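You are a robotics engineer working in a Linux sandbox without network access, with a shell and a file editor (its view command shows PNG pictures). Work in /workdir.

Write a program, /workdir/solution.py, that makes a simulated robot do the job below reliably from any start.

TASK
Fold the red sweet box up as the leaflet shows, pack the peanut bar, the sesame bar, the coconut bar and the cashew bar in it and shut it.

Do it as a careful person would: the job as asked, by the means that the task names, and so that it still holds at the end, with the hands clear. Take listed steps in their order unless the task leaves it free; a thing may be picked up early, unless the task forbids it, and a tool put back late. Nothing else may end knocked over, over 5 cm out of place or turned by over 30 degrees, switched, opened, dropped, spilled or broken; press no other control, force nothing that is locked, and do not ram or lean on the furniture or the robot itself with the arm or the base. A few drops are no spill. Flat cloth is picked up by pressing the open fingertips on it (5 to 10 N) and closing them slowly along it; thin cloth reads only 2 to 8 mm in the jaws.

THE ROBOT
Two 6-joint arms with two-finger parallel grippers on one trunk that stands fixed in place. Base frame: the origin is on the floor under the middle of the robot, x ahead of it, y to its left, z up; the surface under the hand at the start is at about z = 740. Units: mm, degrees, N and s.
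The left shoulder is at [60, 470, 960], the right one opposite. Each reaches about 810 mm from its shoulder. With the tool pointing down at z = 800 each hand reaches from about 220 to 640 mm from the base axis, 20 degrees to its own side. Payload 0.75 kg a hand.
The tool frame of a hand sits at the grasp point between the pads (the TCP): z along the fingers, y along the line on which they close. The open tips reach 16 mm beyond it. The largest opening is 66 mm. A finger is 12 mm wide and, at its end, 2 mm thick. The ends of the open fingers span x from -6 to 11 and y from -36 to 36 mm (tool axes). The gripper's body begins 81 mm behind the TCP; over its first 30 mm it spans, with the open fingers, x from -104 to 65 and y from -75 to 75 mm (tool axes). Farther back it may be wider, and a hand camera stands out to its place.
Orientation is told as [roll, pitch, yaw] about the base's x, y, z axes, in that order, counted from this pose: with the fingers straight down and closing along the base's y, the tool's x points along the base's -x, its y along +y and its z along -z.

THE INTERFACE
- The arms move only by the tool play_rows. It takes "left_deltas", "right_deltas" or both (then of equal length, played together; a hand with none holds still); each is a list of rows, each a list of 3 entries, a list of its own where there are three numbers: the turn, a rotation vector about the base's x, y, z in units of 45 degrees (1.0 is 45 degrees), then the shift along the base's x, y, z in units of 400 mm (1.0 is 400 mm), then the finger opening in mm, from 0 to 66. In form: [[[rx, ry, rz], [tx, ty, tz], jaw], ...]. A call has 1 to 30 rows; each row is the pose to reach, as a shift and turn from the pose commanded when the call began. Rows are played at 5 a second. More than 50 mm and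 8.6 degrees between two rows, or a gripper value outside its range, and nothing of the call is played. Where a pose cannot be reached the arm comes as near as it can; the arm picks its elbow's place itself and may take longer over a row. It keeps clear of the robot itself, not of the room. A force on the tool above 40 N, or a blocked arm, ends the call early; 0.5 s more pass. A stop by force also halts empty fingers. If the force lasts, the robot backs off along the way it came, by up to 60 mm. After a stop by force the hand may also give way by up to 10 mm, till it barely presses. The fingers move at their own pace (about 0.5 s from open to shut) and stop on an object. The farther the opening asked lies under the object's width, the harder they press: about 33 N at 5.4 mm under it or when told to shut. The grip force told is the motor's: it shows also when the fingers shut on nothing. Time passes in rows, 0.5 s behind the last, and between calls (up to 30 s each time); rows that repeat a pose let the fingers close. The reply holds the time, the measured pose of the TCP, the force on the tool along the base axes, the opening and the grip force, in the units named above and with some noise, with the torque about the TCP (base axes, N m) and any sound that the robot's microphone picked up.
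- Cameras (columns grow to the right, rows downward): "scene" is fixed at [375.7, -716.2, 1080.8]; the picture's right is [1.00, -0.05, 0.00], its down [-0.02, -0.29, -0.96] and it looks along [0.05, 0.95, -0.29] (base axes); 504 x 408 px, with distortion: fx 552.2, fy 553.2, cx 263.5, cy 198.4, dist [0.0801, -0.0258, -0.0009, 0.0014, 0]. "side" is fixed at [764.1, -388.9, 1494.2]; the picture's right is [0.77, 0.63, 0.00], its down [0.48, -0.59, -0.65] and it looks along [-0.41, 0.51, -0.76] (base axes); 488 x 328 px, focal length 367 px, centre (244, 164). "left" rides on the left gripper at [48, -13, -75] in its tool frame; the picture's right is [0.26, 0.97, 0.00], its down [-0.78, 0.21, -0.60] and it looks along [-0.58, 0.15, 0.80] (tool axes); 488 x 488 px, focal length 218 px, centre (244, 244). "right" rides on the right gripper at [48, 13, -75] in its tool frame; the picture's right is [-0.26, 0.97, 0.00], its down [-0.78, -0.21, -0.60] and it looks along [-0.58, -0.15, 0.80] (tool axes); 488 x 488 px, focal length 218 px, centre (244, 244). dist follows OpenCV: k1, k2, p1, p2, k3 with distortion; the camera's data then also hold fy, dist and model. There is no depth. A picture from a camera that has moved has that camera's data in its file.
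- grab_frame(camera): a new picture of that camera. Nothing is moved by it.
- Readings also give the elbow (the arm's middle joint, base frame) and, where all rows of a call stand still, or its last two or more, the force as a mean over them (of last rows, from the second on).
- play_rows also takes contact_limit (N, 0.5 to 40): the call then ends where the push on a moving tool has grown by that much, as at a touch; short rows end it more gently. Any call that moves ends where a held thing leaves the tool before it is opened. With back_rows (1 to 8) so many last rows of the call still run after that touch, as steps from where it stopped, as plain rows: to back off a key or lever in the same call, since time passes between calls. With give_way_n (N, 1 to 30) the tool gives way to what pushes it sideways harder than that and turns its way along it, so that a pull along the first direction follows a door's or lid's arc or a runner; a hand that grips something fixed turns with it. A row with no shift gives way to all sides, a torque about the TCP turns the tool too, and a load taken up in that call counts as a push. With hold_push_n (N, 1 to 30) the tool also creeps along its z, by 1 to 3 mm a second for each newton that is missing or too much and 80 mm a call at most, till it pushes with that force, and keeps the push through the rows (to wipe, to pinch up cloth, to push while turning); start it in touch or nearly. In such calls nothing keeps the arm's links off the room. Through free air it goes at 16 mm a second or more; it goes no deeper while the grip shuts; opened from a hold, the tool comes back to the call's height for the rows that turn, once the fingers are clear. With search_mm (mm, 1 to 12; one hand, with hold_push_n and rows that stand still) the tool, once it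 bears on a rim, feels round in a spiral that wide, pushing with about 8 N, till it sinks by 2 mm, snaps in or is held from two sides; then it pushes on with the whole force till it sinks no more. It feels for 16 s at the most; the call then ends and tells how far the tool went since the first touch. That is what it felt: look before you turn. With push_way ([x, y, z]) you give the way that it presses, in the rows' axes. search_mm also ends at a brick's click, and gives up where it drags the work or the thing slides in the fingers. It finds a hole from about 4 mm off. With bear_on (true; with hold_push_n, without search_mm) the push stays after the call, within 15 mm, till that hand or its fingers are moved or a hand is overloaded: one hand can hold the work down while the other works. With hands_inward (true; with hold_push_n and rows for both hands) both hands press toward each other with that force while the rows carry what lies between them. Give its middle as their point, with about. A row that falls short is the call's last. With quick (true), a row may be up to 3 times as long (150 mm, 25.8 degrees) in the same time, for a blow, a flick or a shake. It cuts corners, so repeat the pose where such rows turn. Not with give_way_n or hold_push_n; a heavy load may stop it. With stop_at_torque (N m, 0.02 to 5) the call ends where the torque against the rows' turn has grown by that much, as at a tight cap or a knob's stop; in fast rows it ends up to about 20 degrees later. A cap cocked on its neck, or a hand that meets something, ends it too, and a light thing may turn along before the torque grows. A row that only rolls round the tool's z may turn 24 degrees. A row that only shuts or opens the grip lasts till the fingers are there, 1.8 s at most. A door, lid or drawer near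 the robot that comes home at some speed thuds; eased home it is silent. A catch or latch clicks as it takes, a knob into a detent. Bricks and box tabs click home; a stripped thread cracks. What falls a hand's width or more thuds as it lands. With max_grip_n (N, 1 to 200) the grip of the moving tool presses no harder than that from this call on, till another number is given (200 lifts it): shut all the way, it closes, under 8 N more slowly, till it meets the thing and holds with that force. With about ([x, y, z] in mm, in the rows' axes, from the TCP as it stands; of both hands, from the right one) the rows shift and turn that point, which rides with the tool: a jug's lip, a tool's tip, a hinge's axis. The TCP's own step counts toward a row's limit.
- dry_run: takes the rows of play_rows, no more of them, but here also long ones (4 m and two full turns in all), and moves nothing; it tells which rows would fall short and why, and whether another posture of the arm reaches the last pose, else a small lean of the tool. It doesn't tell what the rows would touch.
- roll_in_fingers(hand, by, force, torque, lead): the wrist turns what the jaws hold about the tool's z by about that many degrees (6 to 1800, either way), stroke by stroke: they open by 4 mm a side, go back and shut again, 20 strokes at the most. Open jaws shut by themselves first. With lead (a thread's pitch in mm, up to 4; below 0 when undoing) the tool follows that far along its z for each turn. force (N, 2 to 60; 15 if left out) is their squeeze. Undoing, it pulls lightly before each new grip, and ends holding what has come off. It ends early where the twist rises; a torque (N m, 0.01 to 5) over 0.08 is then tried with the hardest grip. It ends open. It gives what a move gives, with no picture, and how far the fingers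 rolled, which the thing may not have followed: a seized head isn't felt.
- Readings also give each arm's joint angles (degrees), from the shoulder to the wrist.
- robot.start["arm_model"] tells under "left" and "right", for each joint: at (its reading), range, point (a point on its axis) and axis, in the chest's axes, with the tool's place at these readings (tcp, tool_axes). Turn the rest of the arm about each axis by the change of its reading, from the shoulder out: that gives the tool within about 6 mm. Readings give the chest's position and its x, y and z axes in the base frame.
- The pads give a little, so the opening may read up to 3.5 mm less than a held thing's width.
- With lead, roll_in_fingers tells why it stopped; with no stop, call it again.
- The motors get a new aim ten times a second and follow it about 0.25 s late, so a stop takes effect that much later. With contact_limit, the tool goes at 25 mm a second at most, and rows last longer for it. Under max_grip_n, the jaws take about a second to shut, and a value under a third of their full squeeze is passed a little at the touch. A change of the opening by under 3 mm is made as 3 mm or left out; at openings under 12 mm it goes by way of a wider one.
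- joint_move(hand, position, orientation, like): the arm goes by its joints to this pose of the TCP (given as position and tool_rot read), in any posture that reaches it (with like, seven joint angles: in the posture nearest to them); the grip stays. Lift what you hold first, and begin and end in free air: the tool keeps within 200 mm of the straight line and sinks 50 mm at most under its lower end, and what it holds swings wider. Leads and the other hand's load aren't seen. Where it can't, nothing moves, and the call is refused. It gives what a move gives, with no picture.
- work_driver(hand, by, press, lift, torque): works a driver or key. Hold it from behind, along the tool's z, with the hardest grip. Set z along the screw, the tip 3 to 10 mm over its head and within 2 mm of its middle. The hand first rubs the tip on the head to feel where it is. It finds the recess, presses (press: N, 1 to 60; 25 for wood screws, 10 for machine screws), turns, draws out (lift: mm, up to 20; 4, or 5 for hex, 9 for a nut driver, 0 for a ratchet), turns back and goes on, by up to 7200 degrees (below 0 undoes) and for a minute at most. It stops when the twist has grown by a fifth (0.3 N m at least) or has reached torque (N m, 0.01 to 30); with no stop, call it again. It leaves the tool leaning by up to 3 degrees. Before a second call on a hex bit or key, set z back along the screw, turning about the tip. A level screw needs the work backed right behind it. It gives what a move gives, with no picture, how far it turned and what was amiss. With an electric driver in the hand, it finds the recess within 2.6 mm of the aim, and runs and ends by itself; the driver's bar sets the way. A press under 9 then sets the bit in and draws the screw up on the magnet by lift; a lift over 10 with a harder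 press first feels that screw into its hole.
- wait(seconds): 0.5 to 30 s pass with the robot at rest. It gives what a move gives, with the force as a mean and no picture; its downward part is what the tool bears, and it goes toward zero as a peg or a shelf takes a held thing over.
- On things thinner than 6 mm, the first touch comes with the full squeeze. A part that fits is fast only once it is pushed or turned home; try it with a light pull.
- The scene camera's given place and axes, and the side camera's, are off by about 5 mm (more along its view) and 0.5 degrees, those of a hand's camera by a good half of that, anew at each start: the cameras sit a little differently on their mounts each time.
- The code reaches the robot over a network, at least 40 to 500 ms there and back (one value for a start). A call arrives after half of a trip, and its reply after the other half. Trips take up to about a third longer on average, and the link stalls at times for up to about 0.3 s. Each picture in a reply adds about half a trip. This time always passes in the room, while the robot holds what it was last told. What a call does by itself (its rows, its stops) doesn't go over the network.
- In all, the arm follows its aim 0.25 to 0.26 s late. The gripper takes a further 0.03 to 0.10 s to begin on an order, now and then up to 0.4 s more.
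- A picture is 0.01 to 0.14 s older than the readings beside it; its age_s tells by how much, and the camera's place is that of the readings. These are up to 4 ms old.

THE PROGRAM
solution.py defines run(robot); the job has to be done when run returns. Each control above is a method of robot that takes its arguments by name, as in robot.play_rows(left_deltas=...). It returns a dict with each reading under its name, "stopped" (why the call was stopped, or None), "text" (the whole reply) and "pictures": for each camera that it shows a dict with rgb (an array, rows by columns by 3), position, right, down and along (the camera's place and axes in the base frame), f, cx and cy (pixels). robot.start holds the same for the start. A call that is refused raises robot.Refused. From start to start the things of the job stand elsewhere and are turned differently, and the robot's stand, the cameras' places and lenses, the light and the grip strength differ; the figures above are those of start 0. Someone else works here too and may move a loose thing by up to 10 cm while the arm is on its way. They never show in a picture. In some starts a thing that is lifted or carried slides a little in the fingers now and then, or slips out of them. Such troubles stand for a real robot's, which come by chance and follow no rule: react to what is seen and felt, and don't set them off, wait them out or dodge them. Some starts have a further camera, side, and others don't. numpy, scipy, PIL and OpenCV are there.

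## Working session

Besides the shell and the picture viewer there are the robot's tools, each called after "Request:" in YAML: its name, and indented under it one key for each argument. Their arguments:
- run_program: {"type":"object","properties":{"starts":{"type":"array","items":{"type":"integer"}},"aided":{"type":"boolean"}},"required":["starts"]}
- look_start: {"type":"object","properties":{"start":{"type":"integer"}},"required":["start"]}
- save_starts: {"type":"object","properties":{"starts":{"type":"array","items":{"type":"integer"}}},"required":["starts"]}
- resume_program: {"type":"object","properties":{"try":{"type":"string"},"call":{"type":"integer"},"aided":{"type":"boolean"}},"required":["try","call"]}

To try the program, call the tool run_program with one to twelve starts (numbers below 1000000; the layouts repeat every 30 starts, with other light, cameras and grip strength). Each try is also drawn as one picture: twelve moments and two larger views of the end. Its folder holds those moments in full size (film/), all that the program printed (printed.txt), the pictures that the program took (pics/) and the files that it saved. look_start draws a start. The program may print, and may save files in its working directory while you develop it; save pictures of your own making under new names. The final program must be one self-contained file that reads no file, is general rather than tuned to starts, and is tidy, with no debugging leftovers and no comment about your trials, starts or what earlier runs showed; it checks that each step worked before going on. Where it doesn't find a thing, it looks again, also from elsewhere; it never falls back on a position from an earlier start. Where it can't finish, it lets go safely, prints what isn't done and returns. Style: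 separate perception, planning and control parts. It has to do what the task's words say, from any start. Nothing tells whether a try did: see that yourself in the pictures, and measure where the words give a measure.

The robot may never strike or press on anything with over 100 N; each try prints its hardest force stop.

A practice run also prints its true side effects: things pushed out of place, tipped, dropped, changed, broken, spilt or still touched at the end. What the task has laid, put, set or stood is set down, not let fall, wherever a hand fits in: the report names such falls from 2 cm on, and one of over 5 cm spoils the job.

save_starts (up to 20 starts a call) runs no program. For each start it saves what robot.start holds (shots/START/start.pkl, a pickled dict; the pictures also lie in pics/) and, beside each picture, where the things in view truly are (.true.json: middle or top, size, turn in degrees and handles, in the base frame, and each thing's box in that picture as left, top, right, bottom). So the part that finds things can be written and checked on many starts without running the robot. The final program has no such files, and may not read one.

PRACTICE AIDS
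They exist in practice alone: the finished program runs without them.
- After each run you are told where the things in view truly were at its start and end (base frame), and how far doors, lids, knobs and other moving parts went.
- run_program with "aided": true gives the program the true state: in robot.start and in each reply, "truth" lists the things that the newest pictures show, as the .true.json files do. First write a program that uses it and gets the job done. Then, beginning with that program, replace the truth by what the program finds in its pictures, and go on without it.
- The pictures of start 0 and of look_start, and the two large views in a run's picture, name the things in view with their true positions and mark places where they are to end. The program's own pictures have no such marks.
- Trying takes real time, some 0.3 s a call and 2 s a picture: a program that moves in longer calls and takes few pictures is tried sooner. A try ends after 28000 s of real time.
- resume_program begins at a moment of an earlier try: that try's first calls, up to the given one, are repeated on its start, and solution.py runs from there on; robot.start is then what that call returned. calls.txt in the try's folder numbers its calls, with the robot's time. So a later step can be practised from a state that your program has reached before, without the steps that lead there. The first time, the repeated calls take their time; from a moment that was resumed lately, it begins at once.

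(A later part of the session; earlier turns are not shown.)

```bash
cd /workdir && cat src/30_control.py src/40_planning.py
```

```text
# ======================================================================= control

class Pose:
    """A true pose of a hand: where its point (tool frame) is, its axes, its opening and its push."""

    def __init__(self, at, R, jaw=0.0, point=TIP, push=(0, 0, 0)):
        self.at, self.R, self.jaw, self.point, self.push = vec(*at), R, float(jaw), point, vec(*push)

    @property
    def tcp(self):
        return self.at - self.R @ self.point

    def but(self, **changes):
        return Pose(**{**vars(self), **changes})

    def shifted(self, shift):
        return self.but(at=self.at + shift)

    def turned(self, pivot, rotvec):
        return self.but(at=pivot + turn(rotvec) @ (self.at - pivot), R=turn(rotvec) @ self.R)

    def backed(self, distance):
        return self.but(at=self.at - distance * self.R[:, 2], push=(0, 0, 0))

    def flipped(self):
        """The same place of the fingers with the hand turned half round."""
        return self.but(R=self.R @ np.diag([-1, -1, 1]), point=self.point * vec(-1, -1, 1) + vec(2 * TIP_X, 0, 0))

    def outline(self):
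        return hand_points(self.jaw) @ self.R.T + self.tcp

    def toward(self, other, share):
        start = self.tcp + self.R @ other.point
        return Pose(start + (other.at - start) * share, turn(turn_of(other.R @ self.R.T) * share) @ self.R,
                    self.jaw + (other.jaw - self.jaw) * share, other.point,
                    self.push + (other.push - self.push) * share)


class Arm:
    """What is known of one arm: its readings, its command, and how the joints trail that command."""

    FRICTION = vec(0.17, 0.73, 0.42, 0.22, 0.27, 0.2)
    STIFFNESS = vec(70, 240, 250, 85, 250, 20) * 1000 * DEG ** 2

    def __init__(self, hand, chain, reply):
        self.hand, self.chain = hand, chain
        self.read(reply)
        self.jaw = min(66.0, self.gap)
        self.trail = np.c_[np.zeros(6), self.FRICTION]
        self.trail_cov = np.tile(np.diag([0.3, 0.05]) ** 2, (6, 1, 1))
        self.trail[:, 0] = self.sag()
        self.lean = np.zeros(6)
        self.resync()

    def read(self, reply):
        hand = self.hand
        if hand + "_position" in reply:
            rough = np.array(reply[hand + "_joint angles"])[[0, 1, 3, 4, 5, 6]]
            pose = vec(*reply[hand + "_position"]), attitude(*reply[hand + "_tool_rot"])
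            self.q = self.chain.solve(*pose, rough)[0]
            self.gap, self.grip = reply[hand + "_finger_gap"], reply[hand + "_gripper_force"]
            self.force = vec(*reply[hand + "_force"])

    def sag(self):
        p, R = self.chain.pose(self.q)
        return self.chain.solve(p + 6 * UP, R, self.q)[0] - self.q

    def give(self, point):
        """The mm by which this point of the hand yields to a newton, as a matrix."""
        J = self.chain.jacobian(self.q, point)[:3]
        return J / self.STIFFNESS @ J.T

    def resync(self):
        """The command is unknown after a call that ended early: start anew from the readings."""
        self.command = self.chain.pose(self.q + self.trail[:, 0])
        self.trail_cov[:, 0, 0] += 0.5 ** 2
        self.goal = None

    def learn(self, wanted, travelled):
        """Correct each joint's sag and friction by how far it ended from the wanted angle."""
        for j in range(6):
            self.trail_cov[j, 0, 0] += 0.03 ** 2 + (0.002 * min(travelled, 150)) ** 2
            h = vec(1, self.lean[j])
            gain = self.trail_cov[j] @ h / (h @ self.trail_cov[j] @ h + 0.07 ** 2)
            self.trail[j] += gain * (wanted[j] - self.q[j])
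            self.trail_cov[j] -= np.outer(gain, h @ self.trail_cov[j])
        self.trail[:, 1] = np.clip(self.trail[:, 1], 0.5 * self.FRICTION, 1.5 * self.FRICTION)


class Rig:
    """Moves the hands through true poses and takes pictures."""

    def __init__(self, robot):
        start = robot.start
        self.robot, self.reply = robot, start
        chains = {h: Chain(start["arm_model"][h], start["chest position"], start["chest axes"]) for h in HANDS}
        self.world = World(chains)
        self.arms = {h: Arm(h, chains[h], start) for h in HANDS}
        self.cameras = list(start["pictures"])
        self.sounds, self.stop = [], None

    def view(self, name, picture=None):
        view = View(name, picture or self.robot.grab_frame(camera=name)["pictures"][name])
        if name in HANDS:
            arm, (offset, axes) = self.arms[name], camera_mount(name)
            R = view.told_R @ axes.T
            view.q, view.gap = arm.chain.solve(view.told_eye - R @ offset, R, arm.q)[0], arm.gap
        self.world.place(view)
        return view

    def pose(self, hand, point=TIP):
        """Where the hand truly is."""
        arm = self.arms[hand]
        p, R = self.world.tool(hand, arm.q)
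        return Pose(p + R @ point, R, arm.jaw, point)

    def goal(self, hand):
        """Where the hand was last told to be."""
        return self.arms[hand].goal or self.pose(hand)

    def move(self, paths, step=30.0, swing=7.0, free=True, within=None, **options):
        """Take hands through their waypoints together.

        free: the hands end touching nothing; within: then mend the last pose till it is that near (mm).
        """
        paths = {h: [w] if isinstance(w, Pose) else list(w) for h, w in paths.items()}
        done = self._play(self._interpolate(paths, step, swing), free, options)
        for _ in range(3 if within and done else 0):
            off = {h: w[-1] for h, w in paths.items()
                   if np.linalg.norm(self.pose(h, w[-1].point).at - w[-1].at) > within}
            if not off:
                break
            for hand in off:
                self.arms[hand].goal = None
            self._play({h: [w] for h, w in off.items()}, True, options)
        return done

    def _interpolate(self, paths, step, swing):
        now, rows = {h: self.goal(h) for h in paths}, {h: [] for h in paths}
        for k in range(max(map(len, paths.values()))):
            then = {h: w[min(k, len(w) - 1)] for h, w in paths.items()}
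            n = max(max(np.linalg.norm(then[h].tcp - now[h].tcp) / step,
                        np.linalg.norm(turn_of(then[h].R @ now[h].R.T)) / swing,
                        np.linalg.norm(then[h].push - now[h].push) / 3) for h in paths)
            n = max(1, int(np.ceil(n - 0.05)))
            for h in paths:
                rows[h] += [now[h].toward(then[h], (i + 1) / n) for i in range(n)]
            now = then
        return rows

    def _commands(self, hand, poses, free):
        """Commanded poses that lead the joints by their friction; also the last wanted readings."""
        arm, commands = self.arms[hand], []
        q = arm.q if arm.goal is None else self.world.joints(hand, arm.goal.tcp, arm.goal.R, arm.q)[0]
        anchor = q.copy()
        for pose in poses:
            q, miss = self.world.joints(hand, pose.tcp, pose.R, q)
            if miss > 3:
                raise Trouble(f"the {hand} hand cannot reach {np.round(pose.at)}")
            moved = np.abs(q - anchor) > 0.04
            arm.lean[moved], anchor[moved] = np.sign(q - anchor)[moved], q[moved]
            load = pose.push @ arm.chain.jacobian(q, pose.at)[:3] / arm.STIFFNESS
            commands.append((*arm.chain.pose(q + load + arm.trail[:, 0] + arm.trail[:, 1] * arm.lean), pose.jaw))
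        if free:
            commands += [commands[-1]] * 2 + [(*arm.chain.pose(q + arm.trail[:, 0]), poses[-1].jaw)]
        return commands, q

    def _within_row_limits(self, commands):
        last, rows = {h: self.arms[h].command for h in commands}, {h: [] for h in commands}
        for row in zip(*commands.values()):
            steps = {h: (p - last[h][0], turn_of(R @ last[h][1].T), jaw) for h, (p, R, jaw) in zip(commands, row)}
            n = 1 + int(max(max(np.linalg.norm(shift) / 48, np.linalg.norm(spin) / 8.4)
                            for shift, spin, _ in steps.values()))
            for hand, (shift, spin, jaw) in steps.items():
                p, R = last[hand][:2]
                rows[hand] += [(p + shift * k / n, turn(spin * k / n) @ R, jaw) for k in range(1, n + 1)]
                last[hand] = rows[hand][-1]
        return rows

    def _play(self, rows, free, options):
        commands, wanted, before = {}, {}, {h: self.pose(h).at for h in rows}
        for hand, poses in rows.items():
            if self.arms[hand].goal is None:
                self.arms[hand].lean[:] = 0
            commands[hand], wanted[hand] = self._commands(hand, poses, free)
        commands = self._within_row_limits(commands)
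        while any(commands.values()):
            deltas = {}
            for hand, chunk in commands.items():
                arm = self.arms[hand]
                p0, R0 = arm.command
                deltas[hand + "_deltas"] = [[(turn_of(R @ R0.T) / 45).tolist(), ((p - p0) / 400).tolist(), jaw]
                                            for p, R, jaw in chunk[:30]]
                *arm.command, arm.jaw = chunk[:30][-1]
                commands[hand] = chunk[30:]
            if not self.call(self.robot.play_rows, **deltas, **options):
                self._recover(rows)
                return False
        for hand, poses in rows.items():
            arm = self.arms[hand]
            arm.goal = poses[-1]
            if free:
                arm.learn(wanted[hand], np.linalg.norm(self.pose(hand).at - before[hand]))
        return True

    def _recover(self, moved):
        """A stop slackens both arms: take their commands anew, and let a hand that held something press again."""
        holding = {h: arm.goal for h, arm in self.arms.items()
                   if h not in moved and arm.goal is not None and arm.goal.push.any()}
        self.stop = self.reply["stopped"] or "out of reach"
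        for hand in HANDS if self.reply["stopped"] else moved:
            self.arms[hand].resync()
        if holding and self.reply["stopped"]:
            self.move(holding, free=False)

    def call(self, control, **arguments):
        self.reply = control(**arguments)
        for arm in self.arms.values():
            arm.read(self.reply)
        self.sounds += [line for line in self.reply["text"].split("\n") if "sound" in line or "heard" in line]
        return not self.reply["stopped"] and "out of reach" not in self.reply["text"]


# ====================================================================== planning

def posture(world, hand, pose):
    """Joint readings for a pose with the wrist bent the usual way, or None if it is out of reach."""
    offset = pose.tcp - 200 * pose.R[:, 2] - world.chains[hand].points[1]
    waist = -SIGN[hand] * np.arctan2(offset[1], offset[0]) / DEG
    for forearm in (0, 70, -70):
        for roll in (0, 120, -120):
            q, miss = world.joints(hand, pose.tcp, pose.R, vec(waist, 30, 85, forearm, 60, roll))
            if miss < 1 and q[4] > 5 and abs(q[3]) < 150:
                return q
    return None


def clearance(world, pose, others):
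    """How near a hand in this pose comes to the table, the stand, the box and a cloud of other points."""
    points = pose.outline()
    stand = np.maximum(points[:, 0] - STAND_FRONT, points[:, 2] - STAND_TOP).min()
    return min(points[:, 2].min() - TABLE, stand, world.box.distances(points).min(),
               others.query(points, distance_upper_bound=60)[0].min() - 10)


def ease(world, hand, poses, others):
    """The least margin, in degrees or mm, that the joints and the gripper's body have along these poses."""
    q, least, (low, high) = posture(world, hand, poses[0]), np.inf, world.chains[hand].limits
    for pose in poses:
        if q is None:
            return -np.inf
        q, miss = world.joints(hand, pose.tcp, pose.R, q)
        body = GRIPPER @ pose.R.T + pose.tcp
        least = min(least, (q - low).min() - 20 * miss, (high - q).min(), body[:, 2].min() - TABLE,
                    np.maximum(body[:, 0] - STAND_FRONT, body[:, 2] - STAND_TOP).min(),
                    others.query(body, distance_upper_bound=60)[0].min())
    return least


def apart(pose, other):
    return cKDTree(pose.outline()).query(other.outline())[0].min()


def route(world, hand, start, end, others):
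    """Waypoints that keep clear of everything: up as far as needed, across by the joints, and down."""
    others, best = cKDTree(others), (-np.inf, None)
    needed = min(14, clearance(world, start, others) - 2, clearance(world, end, others) - 2)
    for height, aside in ((0, 0), (70, 0), (110, 0), (110, 90), (160, 0), (160, 120), (230, 0), (230, 150)):
        stops = [p.shifted(max(0, TABLE + height - p.at[2]) * UP) for p in (start, end)]
        if aside:
            stops.insert(1, stops[0].toward(stops[1], 0.5).shifted(vec(0, SIGN[hand] * aside, 0)))
        joints = [posture(world, hand, p) for p in stops]
        if any(q is None for q in joints):
            continue
        if aside:
            joints[1][5] = (joints[0][5] + joints[2][5]) / 2
        way = [stops[0]]
        for a, b in zip(joints, joints[1:]):
            for q in np.linspace(a, b, 2 + int(np.max(np.abs(b - a) * vec(2, 2, 2, 1, 1, 1)) / 13))[1:]:
                p, R = world.tool(hand, q)
                way.append(Pose(p + R @ end.point, R, end.jaw, end.point))
        checked = way + [start.toward(way[0], 0.5), end.toward(way[-1], 0.5)]
        room = min(clearance(world, p, others) for p in checked)
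        if room >= needed:
            return way + [end]
        if room > best[0]:
            best = room, way + [end]
    if best[0] < 0:
        raise Trouble(f"the {hand} hand finds no free way to {np.round(end.at)}")
    return best[1]


def on_panel(box, panel, u, v, w, R, **details):
    """A pose that rides on a panel; its place and axes are given as the blank lies flat."""
    return Pose(box.at(u, v, w, panel), box.axes[INDEX[panel]] @ R, **details)


def pad(side, jaw):
    """The inner corner of the fingertip on this side (+1 or -1) of the tool's y."""
    return vec(TIP_X, side * jaw / 2, TIP_Z)


def angles(start, end, step=8.0):
    return np.linspace(start, end, 2 + int(abs(end - start) / step))[1:]


def tool_axes(y, z, like):
    """Tool axes with the fingers along z and closing along y, of the two the one nearer to like."""
    y = y * np.sign(y @ like)
    return np.column_stack([np.cross(y, z), y, z])


def scooping(box, hand, panel, edge, outward, angle, depth, force):
    """An open hand leaning outward whose lower fingertip lies under the panel, so deep past its edge."""
    box = box.folded({panel: angle})
    slope = max(angle, 45)
    R = tool_axes(unit(outward - UP), unit(-outward - UP), vec(0, 1, 0))
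    at = box.at(*edge, 0, panel) - depth * (outward * cosd(slope) + UP * sind(slope))
    return Pose(at, R, 66, pad(np.sign(R[:, 1] @ outward), 66), force * box.axes[INDEX[panel]][:, 2])


def straddling(box, fixed, moving, along, slant, like):
    """A hand with a fingertip on the outer face of each of two panels, given as (panel, u, v).

    The fingers point along the crease, turned by slant towards the open side of the fold.
    """
    a, b = box.at(*fixed[1:], 0, fixed[0]), box.at(*moving[1:], 0, moving[0])
    y = unit(b - a)
    into = np.cross(along, y)
    into *= np.sign(into @ (box.axes[INDEX[fixed[0]]][:, 2] + box.axes[INDEX[moving[0]]][:, 2]
                            + 0.05 * ((a + b) / 2 - box.pivots[INDEX[moving[0]]])))
    R = tool_axes(y, along * cosd(slant) + into * sind(slant), like)
    gap = np.linalg.norm(b - a)
    corner = vec(np.interp(slant, (0, 20, 70, 90), (10, 5, 5, 0)) * np.sign(R[:, 0] @ into), 0, 0)
    return Pose(b, R, gap, pad(np.sign(R[:, 1] @ y), gap) + corner)
```

```bash
cd /workdir && cat src/50_skills.py dev/x27.py
```

```text
# ======================================================================== skills

SETTLE = 7.0


class Skills:
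    """Single actions of the hands on the box."""

    def __init__(self, rig):
        self.rig, self.world = rig, rig.world

    @property
    def box(self):
        return self.world.box

    def note(self, tag):
        pass

    def dwell(self, seconds=SETTLE):
        self.rig.call(self.rig.robot.wait, seconds=seconds)

    def go(self, hand, pose, back=30.0, within=1.0):
        """Through free air to a pose, the last stretch along the fingers."""
        rig, other = self.rig, OTHER[hand]
        if not rig.goal(other).push.any() and apart(rig.goal(other), pose) < 45:
            self.rest(other)
        way = route(self.world, hand, rig.goal(hand), pose.backed(back), rig.goal(other).outline())
        if not rig.move({hand: way + [pose.backed(min(back, 8)), pose]}, step=40, swing=8, within=within):
            raise Trouble(f"the {hand} hand was stopped on its way")

    def handy(self, hand, grip, *span):
        """grip(value) gives poses over a span of values; returns it with the hand the easier way round."""
        other = self.rig.goal(OTHER[hand])
        others = cKDTree(other.outline() + 1000 * UP * (not other.push.any()))
        return max(grip, lambda *values, **details: grip(*values, **details).flipped(),
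                   key=lambda g: ease(self.world, hand, [g(a) for a in np.linspace(*span, 7)], others))

    def rest(self, hand):
        s = SIGN[hand]
        self.go(hand, Pose((350, s * 200, TABLE + 150), leaning(30, s * 90), 66), back=0, within=None)

    def leave(self, hand, jaw=None, back=30.0):
        """Stop pushing, open if asked, and draw back along the fingers."""
        here = self.rig.goal(hand).but(push=(0, 0, 0))
        here = here.but(jaw=here.jaw if jaw is None else jaw)
        self.rig.move({hand: [here] * (0 if jaw is None else 3) + [here.backed(back)]}, step=15)

    def press(self, hand, u, v, toward=None, tilt=35.0, force=18.0):
        """Hold the card down on the table with the shut fingertips."""
        toward = SIGN[hand] * 90 if toward is None else toward
        touch = Pose(self.box.at(u, v, CARD + 1), leaning(tilt, toward))
        self.go(hand, touch.shifted(6 * UP), within=2)
        self.rig.move({hand: [touch, touch.but(push=-force * UP)]}, step=4, free=False)

    def unpress(self, hand):
        here = self.rig.goal(hand)
        self.rig.move({hand: [here.but(push=(0, 0, 0)).shifted(lift * UP) for lift in (4, 20, 60)]}, step=20)

    def pinch(self, hand, grip, opening=26.0):
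        self.go(hand, grip.but(jaw=opening), back=35)
        self.rig.move({hand: [grip] * 3}, free=False)

    def follow(self, hand, poses, step=6.0):
        for _ in range(3):
            if self.rig.move({hand: poses}, step=step, swing=5, free=False):
                return
            if "left the tool" not in self.rig.stop:
                break
            poses = poses[-1:]
        raise Trouble(f"the {hand} hand was stopped: {self.rig.stop}")

    def drive(self, hand, poses, ways, force, most=15.0):
        """Follow poses against creases; where the hand lags along these ways, add to the force it is given."""
        rig, last, ways = self.rig, poses[-1], np.atleast_2d(ways)
        for _ in range(4):
            self.follow(hand, [p.but(push=p.push + force) for p in poses], step=4)
            lag = ways @ (last.at - rig.pose(hand, last.point).at)
            force, poses = force + 0.9 * np.linalg.solve(ways @ rig.arms[hand].give(last.at) @ ways.T, lag) @ ways, [last]
            force = force * min(1, most / (np.linalg.norm(force) + 1e-6))
            if np.linalg.norm(lag) < 2:
                break
        return force

    def break_edges(self):
        """Press the blank between its side edges and roll both sides a little way off the table."""
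        def grips(reach, angle, tilt, force):
            box, poses = self.box, {}
            for hand, s in SIGN.items():
                inward = vec(0, -s * cosd(angle), -sind(angle))
                lift = vec(0, -s * sind(angle), cosd(angle)) * min(3, angle / 4) * (force > 0)
                poses[hand] = Pose(box.at(0, s * 101.5, 0.8) - box.R @ inward * reach, box.R @ leaning(tilt, s * 90),
                                   66, pad(s, 66), box.R @ (inward * force + lift))
            return poses

        def through(*stages, **options):
            poses = [grips(*stage) for stage in stages]
            return self.rig.move({hand: [p[hand] for p in poses] for hand in HANDS}, **options)

        for hand, pose in grips(50, 0, 8, 0).items():
            self.go(hand, pose.shifted(8 * UP))
        self.look(HANDS)
        through((44, 0, 4, 0), step=3, within=0.6)
        through((41, 0, 2, 0), (41, 0, 0, 14), step=4, free=False)
        self.note("squeezed")
        through((41, 8, -4, 14), (41, 16, -7, 14), (41, 25, -10, 13), step=3, free=False)
        self.note("lifted")
        self.dwell()
        self.note("held")
        through((43, 22, -8, 0), (62, 20, 5, 0), step=6)

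    def scoop(self, hand, panel, edge, outward, depths, to, force):
        """Put one fingertip under a raised edge and push the panel round its crease."""
        box = self.box
        poses = [scooping(box, hand, panel, edge, outward, a, np.interp(a, *depths), force * np.sqrt(a / to))
                 for a in [box[panel], *angles(box[panel], to)]]
        under = poses[0].but(push=(0, 0, 0))
        under = under.shifted(-min(4, under.at[2] - TABLE - 4) * UP)
        self.go(hand, under.shifted(outward * (depths[1][0] + 6)), back=20)
        self.follow(hand, [under] + poses, step=4)
        self.note("top")
        self.dwell()
        self.note("held")
        self.rig.move({hand: [p.but(push=(0, 0, 0)) for p in poses[:len(poses) // 3:-1]]}, step=12, free=False)
        self.leave(hand, back=40)

    def double_over(self, hand, grip, start, to):
        """Fold a panel onto its neighbour between the two fingertips; grip(angle) gives the pose."""
        self.go(hand, grip(start - 20).but(push=(0, 0, 0)), back=35)
        for a in np.arange(start, to, 30):
            self.follow(hand, [grip(b) for b in angles(a, min(to, a + 30))])
            self.note(f"at {min(to, a + 30):.0f}")
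        self.dwell()
        self.note("held")

    def carry(self, hand, wall, x, y, yaw):
        """Take the box by a side wall and slide it to another place on the table."""
        box, s = self.box, SIGN[wall]

        def grip(box):
            return on_panel(box, wall + " side", 0, s * 124, CARD / 2, leaning(90, s * 90))

        self.pinch(hand, grip(box))
        start, end = box.state, box.state.copy()
        end[[0, 1, 5]] = x, y, yaw
        self.follow(hand, [grip(Box(state)).shifted(2 * UP) for state in np.linspace(start, end, 12)[1:]], step=15)
        self.leave(hand, jaw=30, back=40)
        for name, value, spread in (("x", x, 6), ("y", y, 6), ("yaw", yaw, 3)):
            self.world.expect(name, value, spread)

    def pitch(self, hand, wall, u, crease, by):
        """With the panel beyond this crease held down, tip the base up by a side wall."""
        box, s = self.box, SIGN[wall]
        grip = on_panel(box, wall + " side", u, s * 122, CARD / 2, leaning(90, s * 90))
        pivot, axis = box.pivots[INDEX[crease]], -box.hinges[INDEX[crease]]
        grip = grip.turned(grip.at, -axis * by / 2)
        self.pinch(hand, grip)
        poses = [grip.turned(pivot, axis * a).but(push=UP * 2 * a / by) for a in np.linspace(0, by, 6)]
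        self.follow(hand, poses)
        self.note("tipped")
        self.dwell()
        self.unpress(OTHER[hand])
        self.follow(hand, poses[::-1])
        self.leave(hand, jaw=30, back=40)
def sides(S,to=134):
    rig=S.rig
    S.break_edges(); S.look(HANDS+('side',),{'left side':14,'right side':14})
    for h,s in SIGN.items():
        S.rest(h); S.press(OTHER[h],0,-s*10,tilt=30)
        S.scoop(h,h+' side',(0,s*142.7),S.box.R@vec(0,s,0),((14,45,80),(6,7,11)),to,7.5)
        S.look((h,'side'),{h+' side':82}); S.unpress(OTHER[h])
def ears(S):
    rig=S.rig
    for h,s in SIGN.items():
        S.rest(h); S.press(OTHER[h],0,-s*32,tilt=33)
        for e,n,to in ((-1,' front ear',136),(1,' back ear',136)):
            box=S.box; R=leaning(90,s*90)@turn((0,0,180*(e<0)))
            def grip(a): return on_panel(box.folded({h+n:a}),h+n,e*(59.2+32),s*123,1.5,R,push=UP*1.5*sind(a))
            S.pinch(h,grip(0))
            S.follow(h,[grip(a) for a in angles(0,to)]); S.dwell(); S.note('held')
            S.follow(h,[grip(a) for a in angles(to,to*.6)]); S.leave(h,jaw=24,back=40)
            S.look((h,),{h+n:to*.6})
        S.unpress(OTHER[h])
def crease(S,h):
    rig=S.rig; o=OTHER[h]; toward=S.box.yaw+180
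    S.press(o,88,0,toward+180,tilt=38,force=20)
    box=S.box; f0=box['front']; U=box.R[:,0]
    def state(f,b): return box.folded({'front':f,'top':0,'inner':b})
    def grip(f,b,**k): return on_panel(state(f,b),'inner',-121,0,1.5,leaning(90,180,90),**k)
    R=grip(47,0).R; side=-np.sign(R[2,1])
    def under(f,depth,jaw=30): return Pose(state(f,0).at(-148.5,0,0,'inner')+depth*R[:,2],R,jaw,pad(side,jaw))
    a=under(f0,10); a=a.shifted(-min(4,a.at[2]-TABLE-4)*UP)
    S.go(h,a.shifted(-16*U),back=20)
    S.follow(h,[a,under(f0+3,13),under(35,22),under(47,27.5)],step=5)
    S.follow(h,[under(47,27.5,j) for j in (20,10,3)]+[grip(47,0)]*3); snap(rig,h); S.note('pinched')
    for f,b,dn,out in ((25,25,5,4),(4,48,9,5),(2,80,11,4),(2,124,11,3)):
        S.follow(h,[grip(f,b,push=-UP*dn-U*out)],step=5); snap(rig,h); S.note(f'{f},{b}')
    S.dwell(); S.note('held')
    S.follow(h,[grip(f,b,push=p) for f,b,p in ((20,100,-4*UP),(48,76,4*U-2*UP))],step=5)
    S.dwell(4); S.note('held')
    S.follow(h,[grip(26,72)]); S.leave(h,jaw=30,back=45); S.look((h,'side'),{'front':22,'top':3,'inner':70})
    S.unpress(o)
def fronthand(box,at,tilt,jaw,push=(0,0,0)):
    R=box.R@leaning(tilt,180,90); return Pose(at,R,jaw,pad(-np.sign(R[:,1]@box.R[:,0]),jaw),push)
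def front_up(S,h):
    rig=S.rig; o=OTHER[h]; toward=S.box.yaw+180
    S.press(o,5,0,toward+180,tilt=35,force=22)
    box=S.box; U=box.R[:,0]
    def under(f,r): return fronthand(box,box.folded({'front':f}).at(-103.7+r,0,0,'front'),45,66,-UP*max(0,f-45)/12)
    a=under(box['front'],8).shifted(-3*UP)
    S.go(h,a.shifted(-18*U),back=20); S.follow(h,[a],step=5); F=3*U
    for f in (45,60,75,87):
        F=S.drive(h,[under(f,10)],U,F+U); S.note(f'f{f} F{F@U:.1f}')
    S.dwell(); S.note('held'); snap(rig,'side','scene',h,o)
    rig.move({h:[under(70,10),under(45,10).shifted(-5*U)]},step=8,free=False); S.leave(h,back=40)
    S.look((h,'side'),{'front':53}); S.unpress(o)
def roll(S,h,rn=14,rf=20,fe=86):
    rig=S.rig; o=OTHER[h]; toward=S.box.yaw+180
    S.press(o,46,0,toward+180,tilt=38,force=22)
    box=S.box; f0=box['front']; b0=box['top']+box['inner']; U=box.R[:,0]
    def state(f,b,top=None):
        top=top or np.interp(b,(b0,max(b0+1,110),180),(box['top'],box['top']+8,68)); return box.folded({'front':f,'top':top,'inner':b-top})
    def under(f,tilt): return fronthand(box,state(f,b0).at(-103.7+rn,0,0,'front'),tilt,66,-UP*2)
    def grip(b,more=0,top=None):
        B=state(np.interp(b,(130,175),(fe,90)),b,top); N=B.at(-103.7+rn,0,0,'front'); d=(B.at(-110.4-rf,0,0,'inner')-N)@box.R
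        return fronthand(box,N,max(0 if top is None else -7,np.arctan2(d[2],d[0])/DEG+more),np.linalg.norm(d))
    a=under(f0,46); S.go(h,a.shifted(-8*U),back=20); S.follow(h,[a],step=4); F=2*U
    for f,t in ((65,48),(78,53),(fe,57)):
        F=S.drive(h,[under(f,t)],U,F+U); S.note(f'f{f} F{F@U:.1f}')
    F=F-2*UP; S.follow(h,[grip(b0,4).but(push=F)]*3); S.note('gap')
    for b,du,dw in ((b0+8,-1,-1),(92,-1,-1),(104,-1,-1),(116,0,-1),(130,0,-1),(145,1,0),(160,1,1),(170,1,1),(179.5,0,1)):
        F=S.drive(h,[grip(b)]*2,[U,UP] if b<125 else U,F+du*U+dw*UP); S.note(f'{b:.0f} F{F@box.R}')
        if b in (130,170): snap(rig,'side',o)
    g=rig.goal(h); S.follow(h,[g.but(jaw=0)]*4); snap(rig,'side',o); S.note('shut'); checkpoint(rig,'shut')
    S.follow(h,[grip(180,top=90).but(jaw=0,push=F-8*UP)]); S.dwell(3); snap(rig,'side',o); S.note('held')
    S.leave(h,jaw=40,back=50); S.look((h,'side','scene')); S.unpress(OTHER[h])
def click(S,h):
    rig=S.rig; o=OTHER[h]; box=S.box
    g=rig.goal(h); g=g.but(at=rig.pose(h,g.point).at,jaw=0,push=-8*UP)
    S.follow(h,[g]); S.unpress(o)
    u=box.local(rig.pose(h).at)[0]
    p=Pose(box.at(u+1.5,-85,47.5),box.R@leaning(35,-65,90))
    S.go(o,p.shifted(8*UP),back=20); rig.sounds=[]
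    for F,t in ((12,0),(17,3),(22,5),(26,5),(29,5)):
        rig.move({o:[p.but(push=-F*UP)],h:[g.turned(box.at(-60,0,30),box.R[:,1]*t)]},free=False); S.dwell(2); snap(rig,'side'); show(rig,f'F{F}')
        if rig.sounds: break
    S.unpress(o); S.rest(o); S.leave(h,jaw=30,back=50); S.look((h,o,'side'),{'front':90,'top':85,'inner':95})
def pitch_back(S):
    rig=S.rig; box=S.box; S.rest('left')
    S.press('right',88,40,box.yaw,tilt=38)
    grip=on_panel(box,'right side',-20,-122,1.5,leaning(90,-90)); pivot,axis=box.pivots[INDEX['back']],-box.hinges[INDEX['back']]
    grip=grip.turned(grip.at,-axis*28); S.pinch('left',grip)
    poses=[grip.turned(pivot,axis*a).but(push=UP*3*a/42) for a in np.linspace(0,42,7)]
    S.follow('left',poses); snap(rig,'side'); S.note('tipped'); S.dwell(); S.unpress('right'); S.follow('left',poses[::-1]); S.leave('left',jaw=30,back=40)
    S.look(HANDS+('side',),{'back':21})
def back_up(S):
    rig=S.rig; h='right'; S.rest(h); S.press('left',10,0,S.box.yaw+180,tilt=30,force=20)
    box=S.box; k0=box['back']; U=box.R[:,0]
    def grip(k,**kw): return on_panel(box.folded({'back':k}),'flap',230,0,1.5,leaning(90,0,90),**kw)
    R=grip(34).R; side=-np.sign(R[2,1])
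    def under(k,depth,jaw=44): return Pose(box.folded({'back':k}).at(251.2,0,0,'flap')+depth*R[:,2],R,jaw,pad(side,jaw))
    a=under(k0,14).shifted(-10*UP)
    S.go(h,a,back=40); S.follow(h,[under(k0+3,17),under(34,21)],step=8); snap(rig,'side',h); S.note('lifted')
    S.follow(h,[under(34,21,j) for j in (30,18,8)]+[grip(34)]*3); S.note('pinched')
    S.follow(h,[grip(k) for k in angles(34,88)],step=15); S.dwell(); snap(rig,'side'); S.note('held')
    S.follow(h,[grip(k) for k in angles(88,54)],step=15); S.leave(h,jaw=30,back=40); S.look((h,'side'),{'back':52})
def wing(S,side,to=118):
    rig=S.rig; h='right'; s=SIGN[side]; n=side+' wing'; box=S.box
    R=leaning(90,s*10,s*10+90)
    def grip(a): return on_panel(box.folded({n:a}),n,190,s*120,1.5,R)
    grip=S.handy(h,grip,0,to); S.pinch(h,grip(0)); S.follow(h,[grip(a) for a in angles(0,to)]); S.dwell(); snap(rig,'side'); S.note('held')
    S.follow(h,[grip(a) for a in angles(to,to*.6)]); S.leave(h,jaw=20,back=45); S.look((h,'side'),{n:69})
def wing_v(S,side,to=143,r=21):
    rig=S.rig; h='right'; s=SIGN[side]; n=side+' wing'; box=S.box
    def grip(a):
        B=box.folded({n:a}); return straddling(B,('lid',185,s*(97.1-r)),(n,185,s*(97.1+r)),-B.axes[INDEX['lid']][:,0],SLANT,LIKE[side]*B.axes[INDEX['lid']][:,2])
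    S.double_over(h,S.handy(h,grip,box[n],to),box[n],to); S.leave(h,jaw=50,back=45); S.look((h,'side'),{n:85})
def flap(S,to=108):
    rig=S.rig; h='right'; box=S.box; k0=box['back']
    def grip(a): return on_panel(box.folded({'back':k0-16*min(1,a/to),'flap':a}),'flap',231,-30,1.5,leaning(90,0,90))
    S.pinch(h,grip(0)); S.follow(h,[grip(a) for a in angles(0,to)],step=10); S.dwell(); snap(rig,'side'); S.note('held')
    S.follow(h,[grip(a) for a in angles(to,to*.58)],step=10); S.leave(h,jaw=26,back=40); S.look((h,'side'),{'flap':62,'back':43})
FLIP={'left':180,'right':0}; LIKE={'left':1,'right':1}; SLANT=25
def experiment(rig):
    S=Skills(rig); h='left'; o='right'
    if CK is None: S.look((),{'left side':88,'right side':88,'front':90,'top':85,'inner':95,**{a+b:85 for a in HANDS for b in (' front ear',' back ear')}})
    else: click(S,h); checkpoint(rig,'locked')
    pitch_back(S); checkpoint(rig,'pitched'); back_up(S); checkpoint(rig,'back')
    for side in HANDS: log(side); wing(S,side); wing_v(S,side)
    checkpoint(rig,'wings'); flap(S); checkpoint(rig,'flap')
```

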